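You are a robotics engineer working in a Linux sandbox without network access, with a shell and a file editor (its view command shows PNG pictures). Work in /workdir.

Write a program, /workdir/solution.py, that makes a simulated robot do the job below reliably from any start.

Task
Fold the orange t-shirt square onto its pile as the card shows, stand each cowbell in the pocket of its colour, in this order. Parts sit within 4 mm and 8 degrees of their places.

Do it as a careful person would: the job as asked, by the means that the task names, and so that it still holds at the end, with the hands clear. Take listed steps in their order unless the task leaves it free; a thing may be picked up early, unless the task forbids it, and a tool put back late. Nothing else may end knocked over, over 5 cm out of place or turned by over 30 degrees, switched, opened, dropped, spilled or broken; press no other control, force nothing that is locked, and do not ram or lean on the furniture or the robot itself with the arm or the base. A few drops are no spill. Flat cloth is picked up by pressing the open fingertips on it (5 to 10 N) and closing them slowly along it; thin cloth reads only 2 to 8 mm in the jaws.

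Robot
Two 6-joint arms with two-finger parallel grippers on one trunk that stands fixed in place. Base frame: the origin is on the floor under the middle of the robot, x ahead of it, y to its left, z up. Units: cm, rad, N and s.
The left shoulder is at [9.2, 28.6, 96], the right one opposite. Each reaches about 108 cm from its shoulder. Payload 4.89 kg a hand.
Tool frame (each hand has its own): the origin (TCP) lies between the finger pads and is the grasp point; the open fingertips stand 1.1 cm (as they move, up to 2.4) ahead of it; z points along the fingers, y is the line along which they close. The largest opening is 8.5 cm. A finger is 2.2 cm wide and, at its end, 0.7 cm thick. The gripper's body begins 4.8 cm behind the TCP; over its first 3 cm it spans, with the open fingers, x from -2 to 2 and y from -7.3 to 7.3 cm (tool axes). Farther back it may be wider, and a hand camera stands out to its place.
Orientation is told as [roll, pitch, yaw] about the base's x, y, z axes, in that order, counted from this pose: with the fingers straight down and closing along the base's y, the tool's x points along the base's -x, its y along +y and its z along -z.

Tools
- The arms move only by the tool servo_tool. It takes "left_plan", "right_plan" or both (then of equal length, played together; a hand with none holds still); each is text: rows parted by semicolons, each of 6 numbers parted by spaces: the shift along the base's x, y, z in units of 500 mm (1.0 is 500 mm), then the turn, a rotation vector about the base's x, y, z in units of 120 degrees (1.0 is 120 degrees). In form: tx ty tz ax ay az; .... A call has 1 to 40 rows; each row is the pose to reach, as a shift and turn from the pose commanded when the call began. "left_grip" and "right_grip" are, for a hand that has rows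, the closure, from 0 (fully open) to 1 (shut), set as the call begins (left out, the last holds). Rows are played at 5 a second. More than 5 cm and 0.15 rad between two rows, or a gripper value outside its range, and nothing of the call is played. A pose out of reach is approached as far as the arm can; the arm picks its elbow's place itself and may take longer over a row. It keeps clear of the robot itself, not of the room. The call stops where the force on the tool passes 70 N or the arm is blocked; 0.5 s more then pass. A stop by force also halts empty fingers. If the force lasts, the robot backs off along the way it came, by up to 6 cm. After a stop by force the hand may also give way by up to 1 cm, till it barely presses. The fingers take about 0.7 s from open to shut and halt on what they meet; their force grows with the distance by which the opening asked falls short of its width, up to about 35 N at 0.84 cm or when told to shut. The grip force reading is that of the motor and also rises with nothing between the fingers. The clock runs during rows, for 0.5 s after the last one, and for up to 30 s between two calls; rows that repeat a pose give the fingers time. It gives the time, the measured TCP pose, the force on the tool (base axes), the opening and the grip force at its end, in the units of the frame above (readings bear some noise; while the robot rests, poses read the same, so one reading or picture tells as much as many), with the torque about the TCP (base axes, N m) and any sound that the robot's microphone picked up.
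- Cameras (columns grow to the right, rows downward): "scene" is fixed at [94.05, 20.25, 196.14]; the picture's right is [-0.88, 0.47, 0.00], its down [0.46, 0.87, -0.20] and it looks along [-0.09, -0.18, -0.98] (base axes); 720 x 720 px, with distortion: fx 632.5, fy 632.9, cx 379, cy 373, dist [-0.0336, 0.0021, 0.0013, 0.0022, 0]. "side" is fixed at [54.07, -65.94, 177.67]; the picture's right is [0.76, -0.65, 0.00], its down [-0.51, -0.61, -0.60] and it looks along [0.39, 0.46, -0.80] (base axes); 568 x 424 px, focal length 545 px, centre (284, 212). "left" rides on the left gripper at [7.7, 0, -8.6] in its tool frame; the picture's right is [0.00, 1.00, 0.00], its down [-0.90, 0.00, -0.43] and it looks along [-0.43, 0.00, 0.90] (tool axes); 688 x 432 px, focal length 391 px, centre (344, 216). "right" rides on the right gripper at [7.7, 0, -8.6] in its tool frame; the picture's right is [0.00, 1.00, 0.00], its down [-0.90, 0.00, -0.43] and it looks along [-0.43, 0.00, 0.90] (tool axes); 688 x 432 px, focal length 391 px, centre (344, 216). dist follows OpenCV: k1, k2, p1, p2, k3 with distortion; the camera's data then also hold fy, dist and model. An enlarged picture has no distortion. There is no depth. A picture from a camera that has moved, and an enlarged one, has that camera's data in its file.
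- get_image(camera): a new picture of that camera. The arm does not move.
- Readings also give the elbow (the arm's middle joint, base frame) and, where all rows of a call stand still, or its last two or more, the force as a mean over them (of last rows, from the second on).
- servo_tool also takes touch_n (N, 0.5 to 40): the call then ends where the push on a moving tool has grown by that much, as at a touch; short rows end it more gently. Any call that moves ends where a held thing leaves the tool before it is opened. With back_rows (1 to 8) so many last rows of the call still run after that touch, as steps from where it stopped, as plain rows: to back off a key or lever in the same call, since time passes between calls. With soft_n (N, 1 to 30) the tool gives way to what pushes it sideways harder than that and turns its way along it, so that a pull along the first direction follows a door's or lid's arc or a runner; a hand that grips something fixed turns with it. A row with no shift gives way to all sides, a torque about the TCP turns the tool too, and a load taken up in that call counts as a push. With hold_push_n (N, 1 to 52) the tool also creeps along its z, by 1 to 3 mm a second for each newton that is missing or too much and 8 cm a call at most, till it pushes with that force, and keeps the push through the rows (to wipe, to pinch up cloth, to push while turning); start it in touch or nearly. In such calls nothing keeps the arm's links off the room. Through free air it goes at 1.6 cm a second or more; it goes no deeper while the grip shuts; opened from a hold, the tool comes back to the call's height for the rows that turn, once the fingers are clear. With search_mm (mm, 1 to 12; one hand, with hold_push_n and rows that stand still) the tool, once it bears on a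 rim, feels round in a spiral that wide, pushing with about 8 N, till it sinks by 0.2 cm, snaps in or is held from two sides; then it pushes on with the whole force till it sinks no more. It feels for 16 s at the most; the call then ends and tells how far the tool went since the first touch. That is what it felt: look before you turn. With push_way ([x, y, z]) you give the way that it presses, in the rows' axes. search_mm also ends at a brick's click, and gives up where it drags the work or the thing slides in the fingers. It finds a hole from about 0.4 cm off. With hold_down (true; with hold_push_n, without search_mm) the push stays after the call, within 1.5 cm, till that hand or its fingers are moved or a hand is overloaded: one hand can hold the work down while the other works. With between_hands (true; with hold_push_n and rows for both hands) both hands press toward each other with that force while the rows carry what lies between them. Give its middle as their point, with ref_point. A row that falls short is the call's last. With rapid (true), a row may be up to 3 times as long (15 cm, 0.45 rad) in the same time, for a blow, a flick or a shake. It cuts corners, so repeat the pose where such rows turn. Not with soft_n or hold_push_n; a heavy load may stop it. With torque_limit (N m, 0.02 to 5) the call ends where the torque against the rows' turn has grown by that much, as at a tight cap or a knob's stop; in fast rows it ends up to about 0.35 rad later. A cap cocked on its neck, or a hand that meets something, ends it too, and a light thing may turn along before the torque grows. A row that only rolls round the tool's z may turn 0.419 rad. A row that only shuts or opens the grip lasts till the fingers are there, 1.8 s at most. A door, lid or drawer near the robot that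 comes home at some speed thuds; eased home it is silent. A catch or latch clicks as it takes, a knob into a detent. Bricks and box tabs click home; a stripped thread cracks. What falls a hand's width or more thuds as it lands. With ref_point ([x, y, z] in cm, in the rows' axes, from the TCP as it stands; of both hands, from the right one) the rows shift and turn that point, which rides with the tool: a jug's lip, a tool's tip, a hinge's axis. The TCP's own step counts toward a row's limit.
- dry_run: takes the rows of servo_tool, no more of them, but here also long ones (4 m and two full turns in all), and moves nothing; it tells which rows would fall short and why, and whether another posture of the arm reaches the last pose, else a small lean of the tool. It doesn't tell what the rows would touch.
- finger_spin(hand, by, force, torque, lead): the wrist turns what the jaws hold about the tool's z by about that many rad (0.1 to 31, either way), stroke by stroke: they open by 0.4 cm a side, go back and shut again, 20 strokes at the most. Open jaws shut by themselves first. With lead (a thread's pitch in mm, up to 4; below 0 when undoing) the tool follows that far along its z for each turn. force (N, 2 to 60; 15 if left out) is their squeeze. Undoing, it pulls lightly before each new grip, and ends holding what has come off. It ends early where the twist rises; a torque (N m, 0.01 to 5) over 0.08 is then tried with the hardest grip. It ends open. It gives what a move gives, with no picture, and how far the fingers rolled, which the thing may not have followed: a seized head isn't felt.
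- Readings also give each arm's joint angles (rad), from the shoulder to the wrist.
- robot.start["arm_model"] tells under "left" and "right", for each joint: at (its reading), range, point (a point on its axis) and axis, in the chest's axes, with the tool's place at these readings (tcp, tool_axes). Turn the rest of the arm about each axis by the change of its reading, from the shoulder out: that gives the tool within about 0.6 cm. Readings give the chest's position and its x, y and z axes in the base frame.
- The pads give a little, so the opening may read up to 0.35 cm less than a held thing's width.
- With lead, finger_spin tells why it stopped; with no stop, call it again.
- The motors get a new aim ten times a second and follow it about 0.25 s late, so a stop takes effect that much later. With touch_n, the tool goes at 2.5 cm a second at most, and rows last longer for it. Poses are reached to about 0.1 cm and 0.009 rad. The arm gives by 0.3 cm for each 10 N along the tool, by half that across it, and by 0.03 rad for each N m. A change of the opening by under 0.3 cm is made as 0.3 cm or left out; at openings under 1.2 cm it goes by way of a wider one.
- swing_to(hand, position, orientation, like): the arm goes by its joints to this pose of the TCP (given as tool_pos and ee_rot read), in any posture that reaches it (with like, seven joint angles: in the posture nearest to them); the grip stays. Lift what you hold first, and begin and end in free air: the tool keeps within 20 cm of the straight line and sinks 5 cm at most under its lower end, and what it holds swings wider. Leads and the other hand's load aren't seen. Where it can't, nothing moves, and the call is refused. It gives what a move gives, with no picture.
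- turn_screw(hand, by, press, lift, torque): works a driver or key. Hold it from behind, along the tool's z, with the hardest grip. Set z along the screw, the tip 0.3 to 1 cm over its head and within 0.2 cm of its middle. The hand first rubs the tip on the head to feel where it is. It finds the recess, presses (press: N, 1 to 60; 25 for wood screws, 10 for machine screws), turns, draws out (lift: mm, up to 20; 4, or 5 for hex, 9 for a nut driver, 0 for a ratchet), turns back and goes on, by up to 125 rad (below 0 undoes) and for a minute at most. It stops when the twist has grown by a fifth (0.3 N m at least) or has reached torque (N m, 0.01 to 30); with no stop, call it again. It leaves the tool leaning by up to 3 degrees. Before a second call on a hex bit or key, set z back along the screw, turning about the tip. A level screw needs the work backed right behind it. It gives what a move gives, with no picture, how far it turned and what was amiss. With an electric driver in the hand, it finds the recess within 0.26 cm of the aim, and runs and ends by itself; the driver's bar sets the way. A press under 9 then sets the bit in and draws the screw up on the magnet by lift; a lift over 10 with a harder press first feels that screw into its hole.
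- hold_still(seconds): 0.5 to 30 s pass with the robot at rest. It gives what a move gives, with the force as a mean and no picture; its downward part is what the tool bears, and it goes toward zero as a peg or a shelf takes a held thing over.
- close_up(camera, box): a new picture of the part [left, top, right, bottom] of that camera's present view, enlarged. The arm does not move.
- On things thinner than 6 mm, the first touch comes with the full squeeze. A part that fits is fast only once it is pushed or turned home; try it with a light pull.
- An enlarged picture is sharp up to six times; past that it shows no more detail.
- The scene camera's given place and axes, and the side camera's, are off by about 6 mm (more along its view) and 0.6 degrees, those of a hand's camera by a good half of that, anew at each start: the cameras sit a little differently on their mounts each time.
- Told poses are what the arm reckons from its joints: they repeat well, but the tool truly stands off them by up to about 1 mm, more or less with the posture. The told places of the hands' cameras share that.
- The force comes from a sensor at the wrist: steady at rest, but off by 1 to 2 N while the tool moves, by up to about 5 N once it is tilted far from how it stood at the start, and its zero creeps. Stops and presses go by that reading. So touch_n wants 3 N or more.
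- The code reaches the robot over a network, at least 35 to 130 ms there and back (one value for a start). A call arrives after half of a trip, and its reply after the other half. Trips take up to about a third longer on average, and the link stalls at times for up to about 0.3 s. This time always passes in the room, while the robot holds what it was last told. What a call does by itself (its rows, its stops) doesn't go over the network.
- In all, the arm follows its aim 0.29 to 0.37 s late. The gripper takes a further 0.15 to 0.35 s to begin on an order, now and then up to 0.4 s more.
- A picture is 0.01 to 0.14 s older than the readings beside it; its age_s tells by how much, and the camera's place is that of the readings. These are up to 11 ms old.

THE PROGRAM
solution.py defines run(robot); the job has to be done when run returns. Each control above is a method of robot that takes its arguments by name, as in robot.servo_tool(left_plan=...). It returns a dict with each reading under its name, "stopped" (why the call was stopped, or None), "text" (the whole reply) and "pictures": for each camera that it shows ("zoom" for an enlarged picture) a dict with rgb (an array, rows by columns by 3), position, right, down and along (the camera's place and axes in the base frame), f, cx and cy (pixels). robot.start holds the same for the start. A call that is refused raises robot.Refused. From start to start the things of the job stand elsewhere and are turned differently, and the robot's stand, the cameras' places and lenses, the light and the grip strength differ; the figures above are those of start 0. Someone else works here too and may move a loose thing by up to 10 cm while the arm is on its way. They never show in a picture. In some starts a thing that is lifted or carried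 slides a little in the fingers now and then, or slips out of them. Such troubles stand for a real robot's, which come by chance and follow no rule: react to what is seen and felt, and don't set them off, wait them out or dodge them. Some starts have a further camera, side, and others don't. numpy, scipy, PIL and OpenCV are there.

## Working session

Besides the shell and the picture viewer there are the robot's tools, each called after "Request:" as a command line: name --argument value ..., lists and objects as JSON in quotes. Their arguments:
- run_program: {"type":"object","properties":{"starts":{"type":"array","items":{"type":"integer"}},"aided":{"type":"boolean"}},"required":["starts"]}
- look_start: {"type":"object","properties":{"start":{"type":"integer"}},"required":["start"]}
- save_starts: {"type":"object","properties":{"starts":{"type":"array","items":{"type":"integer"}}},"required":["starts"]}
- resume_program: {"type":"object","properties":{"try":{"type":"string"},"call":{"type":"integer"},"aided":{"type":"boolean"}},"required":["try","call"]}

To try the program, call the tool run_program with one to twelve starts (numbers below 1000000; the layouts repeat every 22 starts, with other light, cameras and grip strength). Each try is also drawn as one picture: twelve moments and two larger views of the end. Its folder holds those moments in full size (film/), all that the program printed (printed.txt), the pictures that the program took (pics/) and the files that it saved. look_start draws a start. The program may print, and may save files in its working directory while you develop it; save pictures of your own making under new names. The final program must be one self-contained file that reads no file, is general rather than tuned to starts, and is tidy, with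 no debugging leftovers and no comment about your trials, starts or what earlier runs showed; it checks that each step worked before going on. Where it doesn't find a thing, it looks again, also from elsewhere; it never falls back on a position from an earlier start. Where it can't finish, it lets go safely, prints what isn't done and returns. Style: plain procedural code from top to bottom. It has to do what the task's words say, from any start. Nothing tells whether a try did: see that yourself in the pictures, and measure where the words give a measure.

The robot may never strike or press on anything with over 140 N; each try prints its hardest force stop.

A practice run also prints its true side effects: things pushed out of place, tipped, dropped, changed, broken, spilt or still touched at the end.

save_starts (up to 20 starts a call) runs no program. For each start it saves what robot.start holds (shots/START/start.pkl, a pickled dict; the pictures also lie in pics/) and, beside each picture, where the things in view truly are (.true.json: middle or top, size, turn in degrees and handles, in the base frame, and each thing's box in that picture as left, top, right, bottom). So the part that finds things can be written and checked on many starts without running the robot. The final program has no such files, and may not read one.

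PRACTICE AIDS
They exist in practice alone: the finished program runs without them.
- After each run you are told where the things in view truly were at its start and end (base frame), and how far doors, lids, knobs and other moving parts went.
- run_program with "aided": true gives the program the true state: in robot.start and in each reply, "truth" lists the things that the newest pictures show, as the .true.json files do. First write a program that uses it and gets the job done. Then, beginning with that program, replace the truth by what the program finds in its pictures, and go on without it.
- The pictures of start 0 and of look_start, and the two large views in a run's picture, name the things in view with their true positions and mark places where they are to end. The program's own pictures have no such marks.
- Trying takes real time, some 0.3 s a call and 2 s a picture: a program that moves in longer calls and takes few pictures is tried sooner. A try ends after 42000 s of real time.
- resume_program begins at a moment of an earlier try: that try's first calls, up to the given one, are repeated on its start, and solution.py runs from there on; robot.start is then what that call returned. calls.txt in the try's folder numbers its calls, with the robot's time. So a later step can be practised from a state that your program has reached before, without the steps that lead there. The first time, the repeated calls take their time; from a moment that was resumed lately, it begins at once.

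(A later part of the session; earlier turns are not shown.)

```bash
cd /workdir && cat src/a_base.py src/f_run.py
```

```text
"""Folds the orange t-shirt onto its pile, then stands each cowbell in its pocket.

All places are in the table's frame, in cm: the origin is the front left corner of
the top, x runs away from the robot, y to the left (so the table lies at y < 0) and
z up. Angles are in degrees. A pose is a pair of TCP position and rotation matrix.
"""
import itertools

import cv2
import numpy as np
from scipy.spatial.transform import Rotation

HANDS = ("left", "right")
SIDE = {"left": 1.0, "right": -1.0}
UP = np.array([0.0, 0.0, 1.0])
FINGERS_DOWN = np.diag([-1.0, 1.0, -1.0])
CAMERA_MOUNT = np.array([7.7, 0.0, -8.6])
OPEN = 8.5
TRAVEL_HEIGHT = 17.0
LEAST_REACH = 30.0
# Balls that cover the gripper's body, its fingers and the camera: x, y, z in the tool's frame, and radius.
GRIPPER_BALLS = np.array([(0, 4.7, -5.5, 2.6), (0, -4.7, -5.5, 2.6), (0, 3, 0, 1.8), (0, -3, 0, 1.8), (7.7, 0, -9.5, 2.8)])

TABLE_TOP = 74.0
TABLE_DEPTH, TABLE_WIDTH, TABLE_RIM = 68.0, 123.0, 1.8
BOARD_HALF = np.array([3.32, 13.5])
POCKET_PITCH, POCKET_FLOOR, POCKET_RIM = 5.4, 1.8, 2.4
FOLDED = np.array([22.0, 18.0])
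PILE_HEIGHT = 4.1
MOST_CARRIES = 10
COLOURS = ("gold", "silver", "red", "green", "blue")

# Colours as (log red/green, log blue/green), counted from those of the table top.
CHROMA = {"gold": (0.45, -1.25), "silver": (0.20, -0.15), "red": (1.40, -0.27), "green": (-0.55, -0.70),
          "blue": (-0.38, 0.48), "cloth": (0.82, -0.70), "wood": (0.52, -0.58)}

# What the program knows: the robot, its last reply, the table's frame, the commanded
# poses, each camera's corrections and the places of the things.
state = {}


class Trouble(Exception):
    """A step has failed in a way that the program cannot mend."""


# ---------------------------------------------------------------- geometry

def heading(angle):
    return np.array([np.cos(np.radians(angle)), np.sin(np.radians(angle))])


def bearing(vector):
    return np.degrees(np.arctan2(vector[1], vector[0]))


def wrap(angle, period=360.0):
    return (angle + period / 2) % period - period / 2


def unit(vector):
    return vector / max(np.linalg.norm(vector), 1e-9)


def about_z(angle):
    cos, sin = heading(angle)
    return np.array([[cos, -sin, 0.0], [sin, cos, 0.0], [0.0, 0.0, 1.0]])


def leaning(angle, toward):
    """The rotation that swings fingers pointing down by this angle toward a bearing."""
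    axis = np.array([*heading(toward - 90), 0.0])
    return Rotation.from_rotvec(axis * np.radians(angle)).as_matrix()


def grip_turn(yaw, lean=0.0):
    """Fingers closing across the bearing yaw and leaning toward it, so both tips stay level."""
    return leaning(lean, yaw) @ about_z(yaw) @ FINGERS_DOWN


def tips_ahead(width):
    """How far the fingertips stand ahead of the TCP at this opening."""
    return np.sqrt(32.5 - (width / 2 - 0.6) ** 2) - 3.27


def tips_at(place, height, turn, width=0.0):
    """The pose that has the fingertips at this place and height."""
    return np.array([place[0], place[1], height]) - turn[:, 2] * tips_ahead(width), turn


def tips_of(pose, width=0.0):
    return pose[0] + pose[1][:, 2] * tips_ahead(width)


def shifted(pose, shift):
    return pose[0] + shift, pose[1]


def carried(pose, start, end):
    """Where a pose gets to when it rides along from the pose start to the pose end."""
    turn = end[1] @ start[1].T
    return end[0] + turn @ (pose[0] - start[0]), turn @ pose[1]


def lean_of(turn):
    return np.degrees(np.arccos(np.clip(-turn[2, 2], -1, 1)))


def angle_between(pose, other):
    return np.degrees(Rotation.from_matrix(pose[1] @ other[1].T).magnitude())


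def pieces(corners, closed=False, length=0.3):
    """A line through these corners, cut into short pieces."""
    corners = np.array([*corners, *corners[:closed]], float)
    run = np.concatenate([[0], np.cumsum(np.linalg.norm(np.diff(corners, axis=0), axis=1))])
    marks = np.linspace(0, run[-1], int(run[-1] / length) + 2)
    points = np.stack([np.interp(marks, run, corners[:, i]) for i in range(3)], 1)
    return np.stack([points[:-1], points[1:]], 1)


def to_segment(points, start, end):
    """Distance of each point from a line segment."""
    along = end - start
    share = np.clip((points - start) @ along / max(along @ along, 1e-9), 0, 1)
    return np.linalg.norm(points - start - share[..., None] * along, axis=-1)


def to_rectangle(points, middle, yaw, half):
    """Distance of each point from a rectangle; negative inside."""
    local = np.abs((points - middle) @ np.stack([heading(yaw), heading(yaw + 90)], 1)) - half
    return np.linalg.norm(np.maximum(local, 0), axis=-1) + np.minimum(local.max(-1), 0)


# ---------------------------------------------------------------- the arms

def wrist_of(hand, pose):
    """Where the wrist is at a pose, counted from the shoulder."""
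    return pose[0] - 24.2 * pose[1][:, 2] - state["shoulder"][hand]


def posture(hand, pose):
    """The reach to spare (cm), the wrist's roll and the arm's bearing at a pose."""
    wrist, turn = wrist_of(hand, pose), pose[1]
    arm = bearing(wrist) + SIDE[hand] * np.degrees(np.arcsin(min(1, 13.4 / np.hypot(*wrist[:2]))))
    link = unit(np.cross(turn[:, 2], [*heading(arm + 90), 0]))
    joint = wrist - 10 * link
    spare = 81.65 - np.hypot(joint[:2] @ heading(arm), joint[2])
    return spare, bearing([-turn[:, 0] @ link, -turn[:, 1] @ link]), arm


def reaches(hand, pose, margin=1.0):
    """Whether the arm gets to a pose: not too far out, not rolled too far, and with the wrist clear of the shoulder."""
    spare, roll, _ = posture(hand, pose)
    return spare > margin and abs(roll) < 168 and np.hypot(*wrist_of(hand, pose)[:2]) > LEAST_REACH


def within_reach(hand, pose):
    """The pose, leaned about the fingertips as far as the arm needs it to be; if it is still too far out, drawn in."""
    tips = tips_of(pose)
    for _ in range(20):
        if np.hypot(*wrist_of(hand, pose)[:2]) < LEAST_REACH:
            pose = tips_at(tips, tips[2], leaning(2, bearing(-wrist_of(hand, pose))) @ pose[1])
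    stretched = leaning(60, bearing(tips - state["shoulder"][hand])) @ -UP
    axis = unit(np.cross(pose[1][:, 2], stretched))
    for angle in np.arange(0, np.arccos(min(1.0, pose[1][:, 2] @ stretched)) + 0.01, 0.035):
        leaned = tips_at(tips, tips[2], Rotation.from_rotvec(axis * angle).as_matrix() @ pose[1])
        spare = posture(hand, leaned)[0]
        if spare > 0.8:
            return leaned
    return shifted(leaned, 1.1 * (spare - 0.8) * np.append(heading(bearing(stretched)), 0))


def extra_lean(hand, pose):
    return angle_between(pose, within_reach(hand, pose))


def arm_balls(hand, pose):
    """Balls that cover an arm from the shoulder to the fingertips."""
    position, turn = pose
    shoulder, left = state["shoulder"][hand], np.array([*heading(posture(hand, pose)[2] + 90), 0])
    wrist = position - 24.2 * turn[:, 2]
    joint = wrist - 10 * unit(np.cross(turn[:, 2], left))
    chord = joint + 12.7 * SIDE[hand] * left - shoulder
    elbow = shoulder + chord / 2 + unit(np.cross(chord, left)) * np.sqrt(max(0, 40.85 ** 2 - chord @ chord / 4))
    links = pieces([elbow, shoulder + chord, joint, wrist, position - 8 * turn[:, 2]], length=2.0)[:, 1]
    upper = np.vstack([np.linspace(shoulder, elbow, 8) - 14 * SIDE[hand] * left, elbow - 7 * SIDE[hand] * left, elbow])
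    return np.vstack([np.insert(upper, 3, 6.0, 1), np.insert(links, 3, 4.5, 1),
                      np.column_stack([position + GRIPPER_BALLS[:, :3] @ turn.T, GRIPPER_BALLS[:, 3]])])


def arms_apart(poses):
    """The gap between the two arms when the hands have these poses."""
    left, right = (arm_balls(hand, poses[hand]) for hand in HANDS)
    return (np.linalg.norm(left[:, None, :3] - right[:, :3], axis=-1) - left[:, 3:] - right[:, 3]).min()


def least_gap(stations):
    return min(arms_apart({hand: within_reach(hand, station[hand]) for hand in HANDS}) for station in stations)


def unrolled(hand, pose):
    """A pose as position, lean vector and a yaw that is continuous over the wrist's range."""
    lean, toward = lean_of(pose[1]), bearing(pose[1][:, 2])
    yaw = bearing((leaning(lean, toward).T @ pose[1] @ FINGERS_DOWN)[:, 0])
    _, roll, arm = posture(hand, pose)
    return np.array([*pose[0], *(lean * heading(toward)), arm + roll + wrap(yaw - arm - roll)])


def rolled(numbers):
    lean = numbers[3:5]
    return numbers[:3], leaning(np.linalg.norm(lean), bearing(lean)) @ about_z(numbers[5]) @ FINGERS_DOWN


def measured(hand):
    reply = state["reply"]
    turn = Rotation.from_euler("xyz", reply[hand + "_ee_rot"]).as_matrix() @ FINGERS_DOWN
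    return state["axes"].T @ (reply[hand + "_tool_pos"] - state["origin"]), state["axes"].T @ turn


def opening(hand):
    return state["reply"][hand + "_gripper_width"]


def push_up(hand):
    return state["reply"][hand + "_contact_force"][2]


def tension():
    """How hard what both hands hold pulls them toward each other."""
    apart = state["axes"] @ unit(state["aim"]["left"][0] - state["aim"]["right"][0])
    return np.subtract(state["reply"]["right_contact_force"], state["reply"]["left_contact_force"]) @ apart / 2


def play(rows, widths=None, **options):
    """Plays poses row by row, for one hand or both. Tells whether they ran to their end."""
    for hand, width in (widths or {}).items():
        options[hand + "_grip"] = float(np.clip(1 - width / OPEN, 0, 1))
    for first in range(0, len(next(iter(rows.values()))), 40):
        for hand, poses in rows.items():
            position, turn = state["aim"][hand]
            options[hand + "_plan"] = "; ".join(
                " ".join("%.5f" % value for value in (
                    *state["axes"] @ (p - position) / 50,
                    *state["axes"] @ Rotation.from_matrix(r @ turn.T).as_rotvec() / np.radians(120)))
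                for p, r in poses[first:first + 40])
            state["aim"][hand] = poses[first:first + 40][-1]
        reply = state["reply"] = state["robot"].servo_tool(**options)
        astray = any(np.linalg.norm(measured(hand)[0] - state["aim"][hand][0]) > 1.5 for hand in rows)
        if reply["stopped"] or astray or "hold_push_n" in options:
            state["aim"].update({hand: measured(hand) for hand in rows})
            if reply["stopped"] or (astray and "hold_push_n" not in options):
                return False
    return True


def rows_through(stations, step):
    """Rows from the commanded poses through stations; each station holds a pose for each moving hand."""
    rows = {hand: [] for hand in stations[0]}
    here = {hand: unrolled(hand, state["aim"][hand]) for hand in rows}
    for station in stations:
        there = {hand: unrolled(hand, within_reach(hand, station[hand])) for hand in rows}
        gaps = [there[hand] - here[hand] for hand in rows]
        count = int(np.ceil(max(0.5, *(np.linalg.norm(gap[:3]) / step for gap in gaps),
                                *((np.linalg.norm(gap[3:5]) + abs(gap[5])) / 8.3 for gap in gaps))))
        for hand, gap in zip(rows, gaps):
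            rows[hand] += [rolled(here[hand] + gap * (k + 1) / count) for k in range(count)]
        here = there
    return rows


def move_through(stations, widths=None, step=4.5, hold=0, **options):
    """Takes one hand or both through stations, and holds the last one for so many rows."""
    return play({hand: poses + poses[-1:] * hold for hand, poses in rows_through(stations, step).items()}, widths, **options)


def move(hand, poses, **options):
    return move_through([{hand: pose} for pose in poses], **options)


def set_fingers(widths, rows=2):
    return play({hand: [state["aim"][hand]] * rows for hand in widths}, widths)


def raised(pose, height=TRAVEL_HEIGHT):
    return shifted(pose, UP * max(0.0, height - tips_of(pose)[2]))


def backed(pose, distance):
    return shifted(pose, -pose[1][:, 2] * distance)


def resting(hand):
    """A pose in front of the hand's own shoulder, clear of the other arm."""
    forward = bearing(state["axes"][0])
    return tips_at(state["shoulder"][hand][:2] + 44 * heading(forward + 12 * SIDE[hand]), 27, grip_turn(forward))


def nearer_hand(place):
    return min(HANDS, key=lambda hand: np.linalg.norm(place - state["shoulder"][hand][:2]) - 6 * SIDE[hand])


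def safe_route(start, end):
    """The stations between two pairs of poses that keep the arms apart: none, by turns, or drawn back toward rest."""
    def drawn_back(poses):
        return {hand: shifted(pose, 16 * unit(resting(hand)[0] - pose[0])) for hand, pose in poses.items()}

    def gap(route):
        rows = rows_through([start, *route, end], 3.0)
        return min(arms_apart(dict(zip(rows, pair))) for pair in zip(*rows.values()))

    rest = {hand: resting(hand) for hand in HANDS}
    routes = ([], [drawn_back(start)], [drawn_back(end)], *([dict(start, **{hand: end[hand]})] for hand in HANDS),
              [drawn_back(start), drawn_back(end)], *([dict(start, **{hand: rest[hand]}), dict(end, **{hand: rest[hand]})] for hand in HANDS), [rest])
    enough = min(5.0, arms_apart(state["aim"]) - 0.5, arms_apart(end) - 0.5)
    for route in routes:
        if gap(route) > enough:
            return route
    return max(routes, key=gap)


def travel(goals, widths=None, hold=1):
    """Takes empty hands to poses: up, across above all things, and down. A hand with no goal goes to rest.

    If the arms are held up, they move apart and try again by way of their resting poses.
    """
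    goals = {hand: goals.get(hand, resting(hand)) for hand in HANDS}
    for detour, height in (([], TRAVEL_HEIGHT), ([{hand: resting(hand) for hand in HANDS}], TRAVEL_HEIGHT - 6)):
        start = {hand: raised(pose) for hand, pose in state["aim"].items()}
        end = {hand: within_reach(hand, raised(pose, height)) for hand, pose in goals.items()}
        if widths and min(tips_of(pose)[2] for pose in state["aim"].values()) < 7:
            move_through([start])
        if move_through([start, *(detour or safe_route(start, end)), end, goals], widths, hold=hold):
            # A stop or a push leaves the robot's own aim a little off the one kept here; in free air the reading tells it.
            for hand in HANDS:
                if np.linalg.norm(measured(hand)[0] - state["aim"][hand][0]) > 0.25:
                    state["aim"][hand] = measured(hand)
            return
        move_through([{hand: shifted(pose, 8 * SIDE[hand] * state["axes"][1] + 6 * UP) for hand, pose in state["aim"].items()}])
    raise Trouble("an arm cannot get to where it is needed")


# ---------------------------------------------------------------- the job

def folding_frame(origin, inward):
    """The frame at a point of the table's edge. The hem goes to the side that the robot faces."""
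    mirror = -1 if wrap(bearing(state["axes"][0]) - inward) < -20 else 1
    return np.array([*origin, 0.0]), about_z(inward) * (1, mirror, 1)


def shoulders_in(frame):
    return [(state["shoulder"][hand] - frame[0]) @ frame[1][:, :2] for hand in hands_in(frame)]


def folding_strain(frame):
    """How far the shirt's corners lie beyond the arms' reach in a frame."""
    def beyond(shoulder, x, y, gain=0):
        """How far a place lies out of reach for a hand that gains so much by leaning along x."""
        return max(0.0, np.hypot(max(0, abs(x - shoulder[0]) - gain), y - shoulder[1]) - 91)

    hem, neck = shoulders_in(frame)
    collar = min(beyond(hem, 18, -21, 3) + beyond(neck, 4, 18, 12) + beyond(hem, 18, 18, 3),
                 1 + beyond(hem, 4, -21, 12) + beyond(neck, 18, 18, 7) + beyond(neck, 18, -21, 3))
    return beyond(neck, 27, 17, 9) + beyond(hem, 27, 21) / 2 + beyond(neck, 35, -9) / 3 + collar + abs(hem[1] + neck[1]) / 40


def likely_berth(frame):
    """About where the pile will be fetched to."""
    x, y, _ = table_point(frame, 11, 11)
    return np.array([max(15, x - 17), y - 27 - 3 * frame[1][1, 1]])


def choose_workplace():
    """The best folding frame, at the table's front edge or else at its left end, and the crease's distance from that edge."""
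    def cost(frame):
        """Besides the folding: the left arm's stretch to the fetched pile, and the room left for the board."""
        corners = box(likely_berth(frame), state["pile"][1], (12, 7), 0)[:2, :2]
        stretch = np.linalg.norm(corners - state["shoulder"]["left"][:2], axis=1).max()
        return folding_strain(frame) + max(0.0, stretch - 105) + max(0.0, frame[0][1] + 54) / 3 - frame[0][0] / 6

    frames = [folding_frame((0, y), 0) for y in np.arange(box(*state["pile"], 0)[:, 1].max() + 28, -29, 0.5)]
    frame = min(frames + [folding_frame((x, 0), -90) for x in range(36, 45)], key=cost)
    return frame, np.interp(min(x for x, _ in shoulders_in(frame)), (-79, -61, -59), (-1.5, 1.8, 2.6))


def lane(start, end, half_width):
    """The area that a thing sweeps when it is slid."""
    return (start + end) / 2, bearing(end - start), np.array([np.linalg.norm(end - start) / 2 + 12, half_width])


def fold_shirt():
    frame, front = choose_workplace()
    inward, handy = bearing(frame[1][:, 0]), np.array([max(12, frame[0][0] - 10), min(-24, frame[0][1] - 4)])
    clear_areas([(table_point(frame, 14, 0)[:2], inward, np.array([24, 25.5])),
                 lane(state["heap"].mean(0), handy, 14), lane(state["pile"][0], likely_berth(frame), 16)])
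    spread_shirt((frame[0], about_z(inward)), handy)
    lay_face_down(frame, front)
    fold_far_side(frame)
    fold_in_half(frame)
    put_on_pile(frame)


def begin(robot):
    state.clear()
    state.update(robot=robot, reply=robot.start, tint={}, mount={}, bells={}, seated=set(), astray=set(),
                 carries=dict.fromkeys(COLOURS, 0))


def run(robot):
    begin(robot)
    steps = [("finding the things", first_survey), ("folding the shirt onto its pile", fold_shirt),
             ("putting the board back", put_board_back), ("standing the cowbells in their pockets", seat_bells)]
    try:
        while steps:
            steps[0][1]()
            del steps[0]
    except (Trouble, robot.Refused) as trouble:
        print("Stopped, because %s. Not done: %s." % (trouble, "; ".join(name for name, _ in steps)))
    try:
        shut = [hand for hand in HANDS if opening(hand) < 2.5]
        if shut:
            let_go(shut)
        travel({})
    except (Trouble, robot.Refused) as trouble:
        print("The arms are not back at rest, because %s." % trouble)
```

```bash
cd /workdir && cat src/e_shirt.py
```

```text
# ---------------------------------------------------------------- pinching cloth

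def level_grips(hand, tips, turn):
    """Ways to get the fingertips to a place, the cheapest first: leaned so that both stay about level, swung round if need be."""
    level, outward = bearing(np.cross(turn[:, 1], UP)), bearing(tips - state["shoulder"][hand])
    ways = []
    for swing, lean, tilt in itertools.product(range(-75, 76, 15), range(-72, 73, 6), (0, 6)):
        option = leaning(tilt, outward) @ about_z(swing) @ leaning(lean, level) @ turn
        if lean_of(option) < 50 and reaches(hand, tips_at(tips, tips[2], option), 1.3):
            ways.append((abs(swing) + abs(lean) / 2 + 3 * tilt + max(0, lean_of(option) - max(25, lean_of(turn))), option))
    return sorted(ways, key=lambda way: way[0])[:40]


def pinch_poses(grasps, widths):
    """The poses nearest to the wished-for grasps that the arms reach without meeting each other, or None."""
    choices = itertools.product(*(level_grips(hand, *grasp) for hand, grasp in grasps.items()))
    for choice in sorted(choices, key=lambda ways: sum(way[0] for way in ways)):
        poses = {hand: tips_at(tips, tips[2] + 0.011 * lean_of(turn), turn, widths[hand])
                 for (hand, (tips, _)), (_, turn) in zip(grasps.items(), choice)}
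        if least_gap([poses, {hand: raised(pose, 11) for hand, pose in poses.items()}]) > 3.1:
            return poses
    return None


def pinch(grasps, widths):
    """Presses open fingertips on the cloth and shuts them. A grasp is the point on the cloth and the hand's turn."""
    widths = dict(zip(grasps, widths))
    poses = pinch_poses(grasps, widths)
    if poses is None:
        raise Trouble("the shirt lies out of reach")
    travel({hand: shifted(pose, UP * 6) for hand, pose in poses.items()}, widths, hold=2)
    free = {hand: push_up(hand) for hand in poses}
    move_through([{hand: shifted(pose, UP * 1.5) for hand, pose in poses.items()}, poses], step=3, hold=2)
    for last in (False, False, False, True):
        lack = {hand: 7.0 - (push_up(hand) - free[hand]) for hand in poses}
        poses = {hand: shifted(pose, -UP * 0.03 * lack[hand]) for hand, pose in poses.items()}
        if last or max(lack.values()) < 5.5:
            break
        move_through([poses], hold=2)
    play({hand: [backed(pose, (tips_ahead(0) - tips_ahead(widths[hand])) * share) for share in (0.25, 0.5, 0.75, 1)]
          for hand, pose in poses.items()}, dict.fromkeys(poses, 0.0))
    if max(opening(hand) for hand in poses) > 0.9:
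        set_fingers(dict.fromkeys(poses, 0.0))
    if holds_cloth(poses):
        state["way back"] = [{hand: shifted(state["aim"][hand], UP) for hand in poses}]
        return True
    let_go(poses)
    return False


def holds_cloth(hands):
    return min(opening(hand) for hand in hands) >= 0.1


def let_go(hands, width=3.0):
    """Opens the fingers a little and draws them off the cloth."""
    play({hand: [shifted(state["aim"][hand], UP * 0.06 * row) for row in (1, 2, 3)] for hand in hands}, dict.fromkeys(hands, width))
    move_through([{hand: shifted(backed(state["aim"][hand], 4), UP * rise) for hand in hands} for rise in (2, 8)])


def draw_cloth(stations, step, hold=1):
    """Carries the held cloth through stations. If it is lost on the way, the hands take the rest back and let go."""
    hands = list(stations[0])
    if move_through(stations, step=step, hold=hold) and holds_cloth(hands):
        state["way back"] = stations[::-1] + state["way back"]
        return True
    passed = np.argmin([sum(np.linalg.norm(station[hand][0] - state["aim"][hand][0]) for hand in hands) for station in stations])
    move_through(stations[:passed][::-1] + state["way back"], step=step)
    let_go(hands)
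    return False


def fold_over(ends, flips, step=3.0, flatness=0.5):
    """Carries the held cloth in an arch to these points and lets go. The hands tip over with it, as far as they have room."""
    def arch(hand, flip):
        start, turn = tips_of(state["aim"][hand]), state["aim"][hand][1]
        way = ends[hand] - start
        while flip > 0 and lean_of(leaning(flip, bearing(-way)) @ turn) > 48:
            flip -= 3
        return [tips_at(start + way * share, start[2] + way[2] * share + 0.3 * (1 - share)
                        + 0.35 * np.linalg.norm(way) * abs(np.sin(np.pi * share)) ** flatness, leaning(flip * share, bearing(-way)) @ turn)
                for share in (0.04, 0.12, 0.25, 0.5, 0.75, 0.88, 0.96, 1.0)]

    options = [[dict(zip(ends, pair)) for pair in zip(*map(arch, ends, np.multiply(flips, shares)))]
               for shares in ((1, 1), (1, 0.5), (0.5, 1), (1, 0), (0, 1), (0, 0))]
    if not draw_cloth(max(options, key=lambda stations: min(4.0, least_gap(stations[3:]))), step):
        return False
    let_go(ends)
    return True


def press_and_slide(place, shift, height, force):
    """Presses one hand's open fingertips on cloth of about this height and slides it along the table."""
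    for lean, hand in itertools.product(range(0, 52, 3), HANDS[::-1]):
        outward = bearing(place + shift / 2 - state["shoulder"][hand][:2])
        start, turn = place - 2 * heading(outward), grip_turn(outward, lean)
        if all(reaches(hand, tips_at(end, height, turn, OPEN)) for end in (start, start + shift)):
            break
    else:
        raise Trouble("the cloth lies out of reach")
    travel({hand: tips_at(start, height + 3, turn, OPEN)}, {hand: OPEN})
    if not move(hand, [tips_at(start, 0, turn, OPEN)], step=0.5, touch_n=6):
        here = state["aim"][hand]
        slid = shifted(here, np.append(shift + 0.4 * unit(shift), 0))
        move(hand, [here] * 6 + [slid], step=1.8, hold=1, hold_push_n=force, push_way=[0, 0, -1])
    move(hand, [shifted(state["aim"][hand], UP * 8)], step=2)


# ---------------------------------------------------------------- the folding frame
# The shirt is folded in a frame of its own, given as origin and axes: x runs in from the table's edge, and y along
# that edge from the shirt's middle toward its hem. The frame is a mirrored one where the hem lies to the right.

def hands_in(frame):
    """The hand on the hem's side and the hand on the collar's side."""
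    return HANDS if np.linalg.det(frame[1]) > 0 else HANDS[::-1]


def table_point(frame, x, y, height=0.0):
    return frame[0] + frame[1] @ (x, y, height)


def placed(frame, pair):
    """A pair of poses in a folding frame, that on the hem's side first, as the hands' poses in the table's frame."""
    return {hand: (table_point(frame, *position), frame[1] @ turn * (1, np.linalg.det(frame[1]), 1))
            for hand, (position, turn) in zip(hands_in(frame), pair)}


def turned(yaw, forward=0.0, left=0.0):
    """Fingers closing across the bearing yaw, leaned to the left and then away from the table's edge."""
    return leaning(forward, 0) @ leaning(left, 90) @ grip_turn(yaw)


def look_at_shirt(frame, middle, half, height, distance=50):
    """The shirt's outline in a frame; it is sought from higher up and by the other hand if need be."""
    middle = table_point(frame, *middle)[:2]
    hand = nearer_hand(middle)
    for hand, more in ((hand, 0), (hand, 8), (HANDS[hand == "left"], 4)):
        outline = shirt_outline(look(middle, distance + more, 12, bearing(frame[1][:, 0]), hand), middle, half + 2 * more, height)
        if outline is not None:
            return (outline - frame[0][:2]) @ frame[1][:2, :2]
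    raise Trouble("the shirt cannot be found")


def check_size(outline, least, most, stage):
    size = np.ptp(outline, axis=0)
    if np.any(size < least) or np.any(size > most):
        raise Trouble("the shirt has not come to lie " + stage)


def edge_line(outline, axis, sign, low, high):
    """The straight line along one side of an outline, as its coordinate on an axis by the other coordinate."""
    marks = np.arange(low, high, 0.5)
    near = np.abs(outline[:, 1 - axis] - marks[:, None]) < 0.3
    kept = near.any(1)
    if kept.sum() < 6:
        raise Trouble("the shirt doesn't lie as it should")
    values = sign * np.where(near, sign * outline[:, axis], -np.inf).max(1)
    for _ in range(3):
        line = np.poly1d(np.polyfit(marks[kept], values[kept], 1))
        misses = np.abs(values - line(marks))
        kept = misses < max(0.3, np.percentile(misses[kept], 85))
    return line


def extreme(outline, toward):
    """The middle of the part of an outline that lies farthest toward a bearing."""
    ahead = outline @ heading(toward)
    return outline[ahead > ahead.max() - 0.4].mean(0)


# ---------------------------------------------------------------- folding

TUNE = {"depth": 3.3, "over": 3.5, "tip": 40, "slack": 1.3, "first tip": 10, "collar": -0.4, "flap": 0.8, "narrow": 1.6, "square": 1.0}


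def see_heap():
    """The outline of the loose shirt, seen from right above it."""
    for _ in range(3):
        middle = state["heap"].mean(0)
        heap = shirt_outline(look(middle, 38, 8, hand="right"), middle, 25, 0.8)
        if heap is None:
            survey_cloth()
            continue
        state["heap"] = heap
        if np.linalg.norm(heap.mean(0) - middle) < 6:
            return heap
    raise Trouble("the shirt cannot be found")


def spread_shirt(frame, handy):
    """Lifts the heap by a sleeve and the other shoulder, and draws it over the table's edge so that it lies open.

    A heap that lies beyond an arm's reach is first slid to the handy place.
    """
    def both(x, height, half, forward, inward=10):
        return placed(frame, [tips_at((x, side * half), height, turned(-90 * side, forward, -inward * side)) for side in (1, -1)])

    axis = None
    for _ in range(5):
        heap = see_heap()
        axis = heap_axis(heap) if axis is None else axis
        sleeve, shoulder = heap_ends(heap, axis)
        across = bearing(shoulder - sleeve)
        grasps = {"left": ((*sleeve, 0.1) + about_z(across) @ (2.2, -2.1, 0), grip_turn(across - 3.5, 15)),
                  "right": ((*shoulder, 0.15) + about_z(across) @ (-1.3, 1.0, 0), grip_turn(across + 138.5, 15))}
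        if pinch_poses(grasps, dict.fromkeys(HANDS, 5.0)) is None:
            shift = handy - heap.mean(0)
            press_and_slide(heap.mean(0), shift, 5.0, 8)
            state["heap"] = heap + shift
        elif pinch(grasps, (5.0, 5.0)) and draw_cloth([
                {hand: shifted(state["aim"][hand], UP * 18) for hand in HANDS}, both(8, 34, 22, 0, 20), both(-6, 32, 22, 0), both(-5, 24, 22, 0),
                both(12, 16, 22, 0), both(29, 11, 22, 20), both(29, 8, 21, 25), both(22, 1, 20, 25)], 4.2, 0):
            let_go(HANDS, 3.5)
            del state["heap"]
            return
    raise Trouble("the shirt cannot be picked up")


def lay_face_down(frame, front):
    """Lifts the shirt by one side, lays it face down along the table's edge and folds that side in, at x = front."""
    def held(pair):
        """A hand whose wrist would roll too far on the way holds the cloth the other way round."""
        return {hand: (position, turn @ about_z(180 * (abs(wrap(bearing(-frame[1][:, 1]) - bearing(frame[0] - state["shoulder"][hand]))) > 135)))
                for hand, (position, turn) in placed(frame, pair).items()}

    def both(beyond, height, forward):
        """Both hands at this height; at beyond = 0 the crease lies in its place."""
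        return held([tips_at((front + beyond - flap, 1 + half * side), height, turned(-90, forward)) for flap, side in zip(flaps, (1, -1))])

    for attempt in range(3):
        outline = look_at_shirt(frame, (18, 0), 30, 0.4)
        check_size(outline, (22, 38), (46, 54), "spread out")
        out = (outline[:, 1].max() + outline[:, 1].min()) / 2 + 0.6 * np.linalg.det(frame[1]) + 13.2
        hem = extreme(outline[outline[:, 0] < outline[:, 0].min() + 9], 135) + (1.4 + 0.3 * attempt, -0.7 - 0.3 * attempt)
        shoulder = np.array([edge_line(outline, 0, 1, out - 3, out + 2)(out) - 1.8 - 0.4 * attempt, out])
        flaps, half = np.array([4.9, 3.5]) + TUNE["flap"], 19.5
        if not pinch(held([((*hem, 0.05), grip_turn(0, 33)), ((*shoulder, -0.05), grip_turn(0, 12))]), (3.5, 4.5)):
            continue
        stations = [{hand: shifted(state["aim"][hand], UP * 10) for hand in HANDS}]
        for share, height, spread in ((0.25, 23, 15), (0.6, 36, 16.5), (1.0, 44, 17)):
            middle = (hem + shoulder) / 2 * (1 - share) + np.array([18, 1]) * share
            apart, turn = spread * heading(180 - 90 * share), grip_turn(-90 * share)
            stations.append(held([tips_at(middle + apart, height, leaning(25 * (1 - share), 0) @ turn),
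                                  tips_at(middle - apart, height, leaning(20 * (1 - share), 45) @ turn)]))
        if not draw_cloth(stations + [both(15.6, 44, 0), both(37.6, 43, 55)], 4.1, 2):
            continue
        half += np.clip((4.0 - tension()) / 8, -1.3, 0.4)
        stations = [both(*station) for station in ((37.6, 43, 55), (38.6, 34.5, 55), (21.6, 17, 45), (4, 4, 45), (0, 1.3, 45))]
        ends = [table_point(frame, front + flaps[0], half - 0.3, 1.3), table_point(frame, front + flaps[1], 1 - half, 1.3)]
        if draw_cloth(stations, 4.1, 0) and fold_over(dict(zip(hands_in(frame), ends)), (85, 85), 2.0):
            return
    raise Trouble("the spread shirt cannot be picked up")


def fold_far_side(frame):
    """Folds the far side and its sleeve in, by the hem's corner and the sleeve's tip."""
    for attempt in range(3):
        outline = look_at_shirt(frame, (18, 0), 30, 0.4)
        check_size(outline, (25, 39), (40, 51), "face down with one side folded in")
        collar, hem = outline[:, 1].min(), outline[:, 1].max()
        near = edge_line(outline, 0, -1, collar + 9, hem - 3)
        side = edge_line(outline, 0, 1, hem - 14, hem - 4.5)(hem - 2.5)
        hem = edge_line(outline, 1, 1, side - 13, side - 1.5)
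        inset = 0.75 + 0.4 * attempt
        corner, tip = np.array([side - inset, hem(side - 1) - 1.3]), extreme(outline, 0) - (inset, 0)
        grasps = placed(frame, [((*corner, 0.0), grip_turn(-90)), ((*tip, -0.05), grip_turn(90))])
        if not pinch(grasps, (3.5, 3.5)):
            continue
        ends = {}
        for hand, place in zip(grasps, (corner, tip)):
            closing = frame[1][:, :2].T @ state["aim"][hand][1][:, 1]
            held = place - 1.75 * closing * np.sign(closing[0]) - (0.5 * abs(closing[1]), 0)
            x = 2 * (near(held[1]) + FOLDED[1] - TUNE["narrow"]) - held[0]
            ends[hand] = table_point(frame, x, held[1] + (place is corner) * (hem(x) - hem(side - 1)) / 2, 1.4)
        if fold_over(ends, (45, 45)):
            return
    raise Trouble("the shirt's far side cannot be picked up")


def fold_in_half(frame):
    """Brings collar and hem together with the collar on top, which turns the print up."""
    def strain(pair):
        """How badly the way to the hem suits the arms when the hands take the collar's corners in this order."""
        stations = [placed(frame, [tips_at((x, y + shift), 0, turn) for (x, y, _), turn in pair]) for shift in (0, 20, 40)]
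        return max(extra_lean(hand, station[hand]) for station in stations for hand in HANDS) + 8 * max(0, 4 - least_gap(stations))

    for attempt in range(4):
        outline = look_at_shirt(frame, (13, 0), 28, 0.6, 46)
        check_size(outline, (14, 39), (24, 51), "in a strip")
        collar, hem = outline[:, 1].min(), outline[:, 1].max()
        near, far = edge_line(outline, 0, -1, collar + 9, hem - 3), edge_line(outline, 0, 1, collar + 16, hem - 3)
        middle, width = (near + far) / 2, 4.2 + 0.3 * attempt
        corners = [((x, outline[np.abs(outline[:, 0] - x) < 1.1, 1].min() - 0.7 + width / 2, 0.1), leaning(7, 90) @ grip_turn(0, lean))
                   for x, lean in ((far(collar + 3) - 1.9, 8), (near(collar + 3) + 2.6 + 0.3 * attempt, 38))]
        pair = min(corners, corners[::-1], key=strain)
        if not pinch(placed(frame, pair), (width, width)):
            continue
        ends = {}
        for hand, ((x, y, _), _) in zip(hands_in(frame), pair):
            end = hem - TUNE["collar"] - (y + width / 2 - collar)
            ends[hand] = table_point(frame, x + middle(end) - middle(y), end, 2.4)
        if fold_over(ends, (42, 42), flatness=0.8):
            return
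    raise Trouble("the shirt's collar cannot be picked up")


# ---------------------------------------------------------------- onto the pile

def find_pile():
    for distance in (42, 54):
        middle = state["pile"][0]
        pile = pile_rectangle(look(middle, distance, 8, hand="right"), middle, PILE_HEIGHT)
        if pile is not None:
            state["pile"] = pile
            if np.linalg.norm(pile[0] - middle) < 5:
                return
    if pile is None:
        raise Trouble("the pile cannot be found")


def fetch_pile(goal):
    for _ in range(3):
        if np.linalg.norm(goal - state["pile"][0]) < 1.5:
            return
        press_and_slide(state["pile"][0], goal - state["pile"][0], PILE_HEIGHT, 18)
        state["pile"] = goal, *state["pile"][1:]
        find_pile()
    if np.linalg.norm(goal - state["pile"][0]) > 4.0:
        raise Trouble("the pile does not slide to where it should")


def push_stroke(goal):
    """A hand and its poses for pushing the pile toward a goal, by the side that suits best, or None if none can be reached."""
    middle, yaw, half = state["pile"]
    way = goal - middle
    for side in sorted((0, 90, -90), key=lambda side: abs(wrap(bearing(way) - yaw - side)) + 30 * (side == 0))[:2]:
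        inward, (depth, breadth) = yaw + side, half[::-1] if side else half
        slant = np.clip(wrap(bearing(way) - inward), -34, 34)
        shift = way @ heading(inward + slant) * heading(inward + slant)
        aside = np.clip(depth * np.tan(np.radians(slant)), 6 - breadth, breadth - 6)
        contact = middle - (depth + 1.5) * heading(inward) - aside * heading(inward + 90)
        places = [contact - 4 * heading(inward), contact, contact + shift, contact + shift - 3 * heading(inward)]
        for swing, lean, hand in itertools.product((0, 5), (38, 45), HANDS[::-1]):
            turn = leaning(swing, bearing(contact - state["shoulder"][hand][:2])) @ grip_turn(inward, lean)
            poses = [tips_at(place, 1.0 + 0.08 * swing, turn, OPEN) for place in places]
            if way @ heading(inward) > 1.0 and all(reaches(hand, pose, 0.8) for pose in poses):
                return hand, poses
    return None


def push_pile_back(goal):
    """Pushes the pile by the side of its lowest shirt, so that the loose one on top rides along undisturbed."""
    for _ in range(4):
        stroke = push_stroke(goal)
        if stroke is None or np.linalg.norm(goal - state["pile"][0]) < 2.2:
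            break
        hand, poses = stroke
        travel({hand: shifted(poses[0], UP * 3)}, {hand: OPEN})
        move(hand, poses, step=1.3)
        state["pile"] = state["pile"][0] + (poses[2][0] - poses[1][0])[:2], *state["pile"][1:]
        state["pile"] = rectangle_of(stack_outline(), state["pile"][1])[0], *state["pile"][1:]
    if np.linalg.norm(goal - state["pile"][0]) > 4.5:
        print("Not done: the pile is not back in its place.")


def holding(grips, lying, ahead, height, tip_over):
    """Both hands with the folded shirt. The grips are places and turns in the frame of a shirt that lies so."""
    middle, yaw = lying[:2]
    return {hand: tips_at(middle + about_z(yaw)[:2, :2] @ (place + (ahead, 0)), height, leaning(tip_over, yaw) @ about_z(yaw) @ turn)
            for hand, (place, turn) in grips.items()}


def way_to_pile(grips, packet, pile):
    """The stations that take the folded shirt up by its fold and round, and those that lay it on the pile, open end first."""
    length = packet[2][0] - np.mean([place[0] for place, _ in grips.values()])
    clear, tip_over = PILE_HEIGHT + length + 2.5, TUNE["tip"]
    lift = [holding(grips, packet, *station) for station in ((0, 3, 5), (2, 10, 0), (4, clear, 0))]
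    for share in (0.25, 0.5, 0.75, 1.0):
        lying = packet[0] + (pile[0] - packet[0]) * share, packet[1] + wrap(pile[1] - packet[1]) * share
        lift.append(holding(grips, lying, 4 + (length + TUNE["over"] - 4) * share ** 2, clear, tip_over * share ** 2))
    lay = [holding(grips, pile, ahead, PILE_HEIGHT + height, tip_over) for ahead, height in (
        (length + TUNE["over"], length), (length + TUNE["over"] - 2, length - 3), (0.5 * length + 1, 0.5 * length - 0.5), (2.5, 3.2), (-TUNE["slack"], 1.9))]
    return lift, lay


def choose_grips(places, packet, pile):
    """The strain on the arms, and the grips at these places on the fold, for the hands' leans that suit the way best."""
    def stations(grips):
        lift, lay = way_to_pile(grips, packet, pile)
        return [holding(grips, packet, -2, 0.3, 8), *lift[2::2], lay[-1], {hand: backed(pose, 4) for hand, pose in lay[-1].items()}]

    def strain(hand, grip):
        poses = [station[hand] for station in stations({hand: grip})]
        rolls = np.array([posture(hand, pose)[1] for pose in poses])
        twisted = np.abs(rolls).max() > 160 or np.abs(np.diff(rolls)).max() > 120
        return 99 * twisted + sum(max(0, 1.5 - posture(hand, pose)[0]) for pose in poses) + lean_of(grip[1]) / 40

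    options = []
    for hand, place in places.items():
        grips = [(place, leaning(lean, -90 * SIDE[hand]) @ grip_turn(yaw)) for lean in (-10, 0, 12, 24, 36) for yaw in (90, -90)]
        options.append([(strain(hand, grip), grip) for grip in grips])
    best = (np.inf,)
    for (left_strain, left), (right_strain, right) in sorted(itertools.product(*options), key=lambda pair: pair[0][0] + pair[1][0]):
        if left_strain + right_strain < best[0]:
            grips = {"left": left, "right": right}
            best = min(best, (left_strain + right_strain + 4 * max(0, 4.2 - least_gap(stations(grips))), grips), key=lambda way: way[0])
    return best


def pile_berth(packet):
    """The place to which the pile is slid, clear of the folded shirt, for both hands to reach it."""
    home, yaw, half = state["pile"]
    room = packet[0] - 2 * heading(packet[1]), packet[1], packet[2] + (3.2, 2.0)
    nearest = np.array([max(packet[0][0] - 17, -1.5 - box(np.zeros(2), yaw, half, 0)[:, 0].min()), home[1]])
    while to_rectangle(slab(nearest + (0, 0.5), yaw, half, 0)[:, :2], *room).min() > 0 and nearest[1] < packet[0][1]:
        nearest += (0, 0.5)
    places = {hand: np.array([3.3 - packet[2][0], (packet[2][1] - 2.2) * side]) for hand, side in SIDE.items()}
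    berths = np.linspace(nearest, home, 9)
    strains = np.array([choose_grips(places, packet, (berth, yaw))[0] for berth in berths])
    return berths[strains < strains.min() + 0.4][-1]


def see_packet(middle, yaw):
    """Notes the folded shirt's rectangle, and returns its outline in that: x points to the collar."""
    outline = look_at_shirt((np.zeros(3), np.eye(3)), middle, 20, 1.0, 42)
    middle, yaw, _ = state["packet"] = rectangle_of(outline, yaw)
    outline = (outline - middle) @ about_z(yaw)[:2, :2]
    check_size(outline, FOLDED - 4, FOLDED + 6, "folded in half")
    return outline


def lift_onto_pile(frame):
    """Pinches the folded shirt at both ends of its fold, lifts it so that it hangs, and lays it on the pile.

    The side that was folded in last opens a little as it hangs, so it is aimed to lie a little inside the pile's edge.
    """
    middle, yaw, _ = state["pile"]
    target = middle + (0.15 - 0.4 * np.linalg.det(frame[1])) * heading(yaw + 90), yaw
    for attempt in range(3):
        outline = see_packet(*state["packet"][:2])
        packet, depth = state["packet"], TUNE["depth"] + 0.5 * attempt
        fold = edge_line(outline, 0, -1, 3 - packet[2][1], packet[2][1] - 3)
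        places = {}
        for hand, side in SIDE.items():
            across = edge_line(outline, 1, side, fold(0) + 2, fold(0) + 9)(fold(0) + 3) - 2.2 * side
            places[hand] = np.array([fold(across) + depth, across])
        grips, width = choose_grips(places, packet, target)[1], depth + 0.8
        if pinch({hand: (tips_of(pose), pose[1]) for hand, pose in holding(grips, packet, -width / 2, 0.15, TUNE["first tip"]).items()}, (width, width)):
            lift, lay = way_to_pile(grips, packet, target)
            if draw_cloth(lift, 2.6, 3) and draw_cloth(lay, 1.6):
                let_go(HANDS)
                del state["packet"]
                return
    raise Trouble("the folded shirt cannot be lifted onto its pile")


def stack_outline():
    """The outline of the pile with the shirt on it."""
    middle = state["pile"][0]
    for distance in (42, 54):
        view = plan_view(look(middle, distance, 8, hand="right"), middle, 30, PILE_HEIGHT + 0.5, 5)
        parts = blobs(opened(cloth_mask(view), 7), 200 * 25)
        if parts:
            return outline_of(view, parts[0])
    raise Trouble("the pile cannot be found")


def overhang():
    """How far the shirt stands out beyond the pile's edges at the most, the place where it does, and the bearing inward from there."""
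    middle, yaw, half = state["pile"]
    outline = stack_outline()
    beyond = [(outline - middle) @ heading(yaw + 90 * side) - half[side % 2] for side in range(4)]
    side = np.argmax(np.max(beyond, 1))
    return beyond[side].max(), outline[beyond[side] > beyond[side].max() - 0.4].mean(0), yaw + 90 * side + 180


def square_up():
    """Nudges in, with shut fingers, what stands out beyond the pile's edges. Returns how far the shirt still stands out."""
    for last in (False, False, True):
        out, place, inward = overhang()
        if last or out < TUNE["square"]:
            return out
        along = (place - state["pile"][0]) @ heading(inward + 90)
        place = place - (along - np.clip(along, -7.5, 7.5)) * heading(inward + 90)
        ways = [(hand, [tips_at(place + ahead * heading(inward), PILE_HEIGHT - 0.9, grip_turn(inward + turn)) for ahead in (-3.0, out - 1.5, -2.5)])
                for hand in HANDS for turn in (0, 180)]
        hand, poses = min(ways, key=lambda way: extra_lean(way[0], way[1][0]) + awkwardness(way[0], way[1][0]))
        travel({hand: shifted(poses[0], UP * 5)}, {hand: 0.0})
        move(hand, poses, step=0.8)


def put_on_pile(frame):
    """Fetches the pile to where both hands reach it, lays the folded shirt on it and pushes it back."""
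    see_packet(table_point(frame, 12, 10)[:2], bearing(frame[1][:, 1]))
    find_pile()
    home = state["pile"][0]
    fetch_pile(pile_berth(state["packet"]))
    lift_onto_pile(frame)
    out = square_up()
    push_pile_back(home)
    if out > 2.5:
        print("Not done well: the shirt stands out over its pile by %.1f cm." % out)
```

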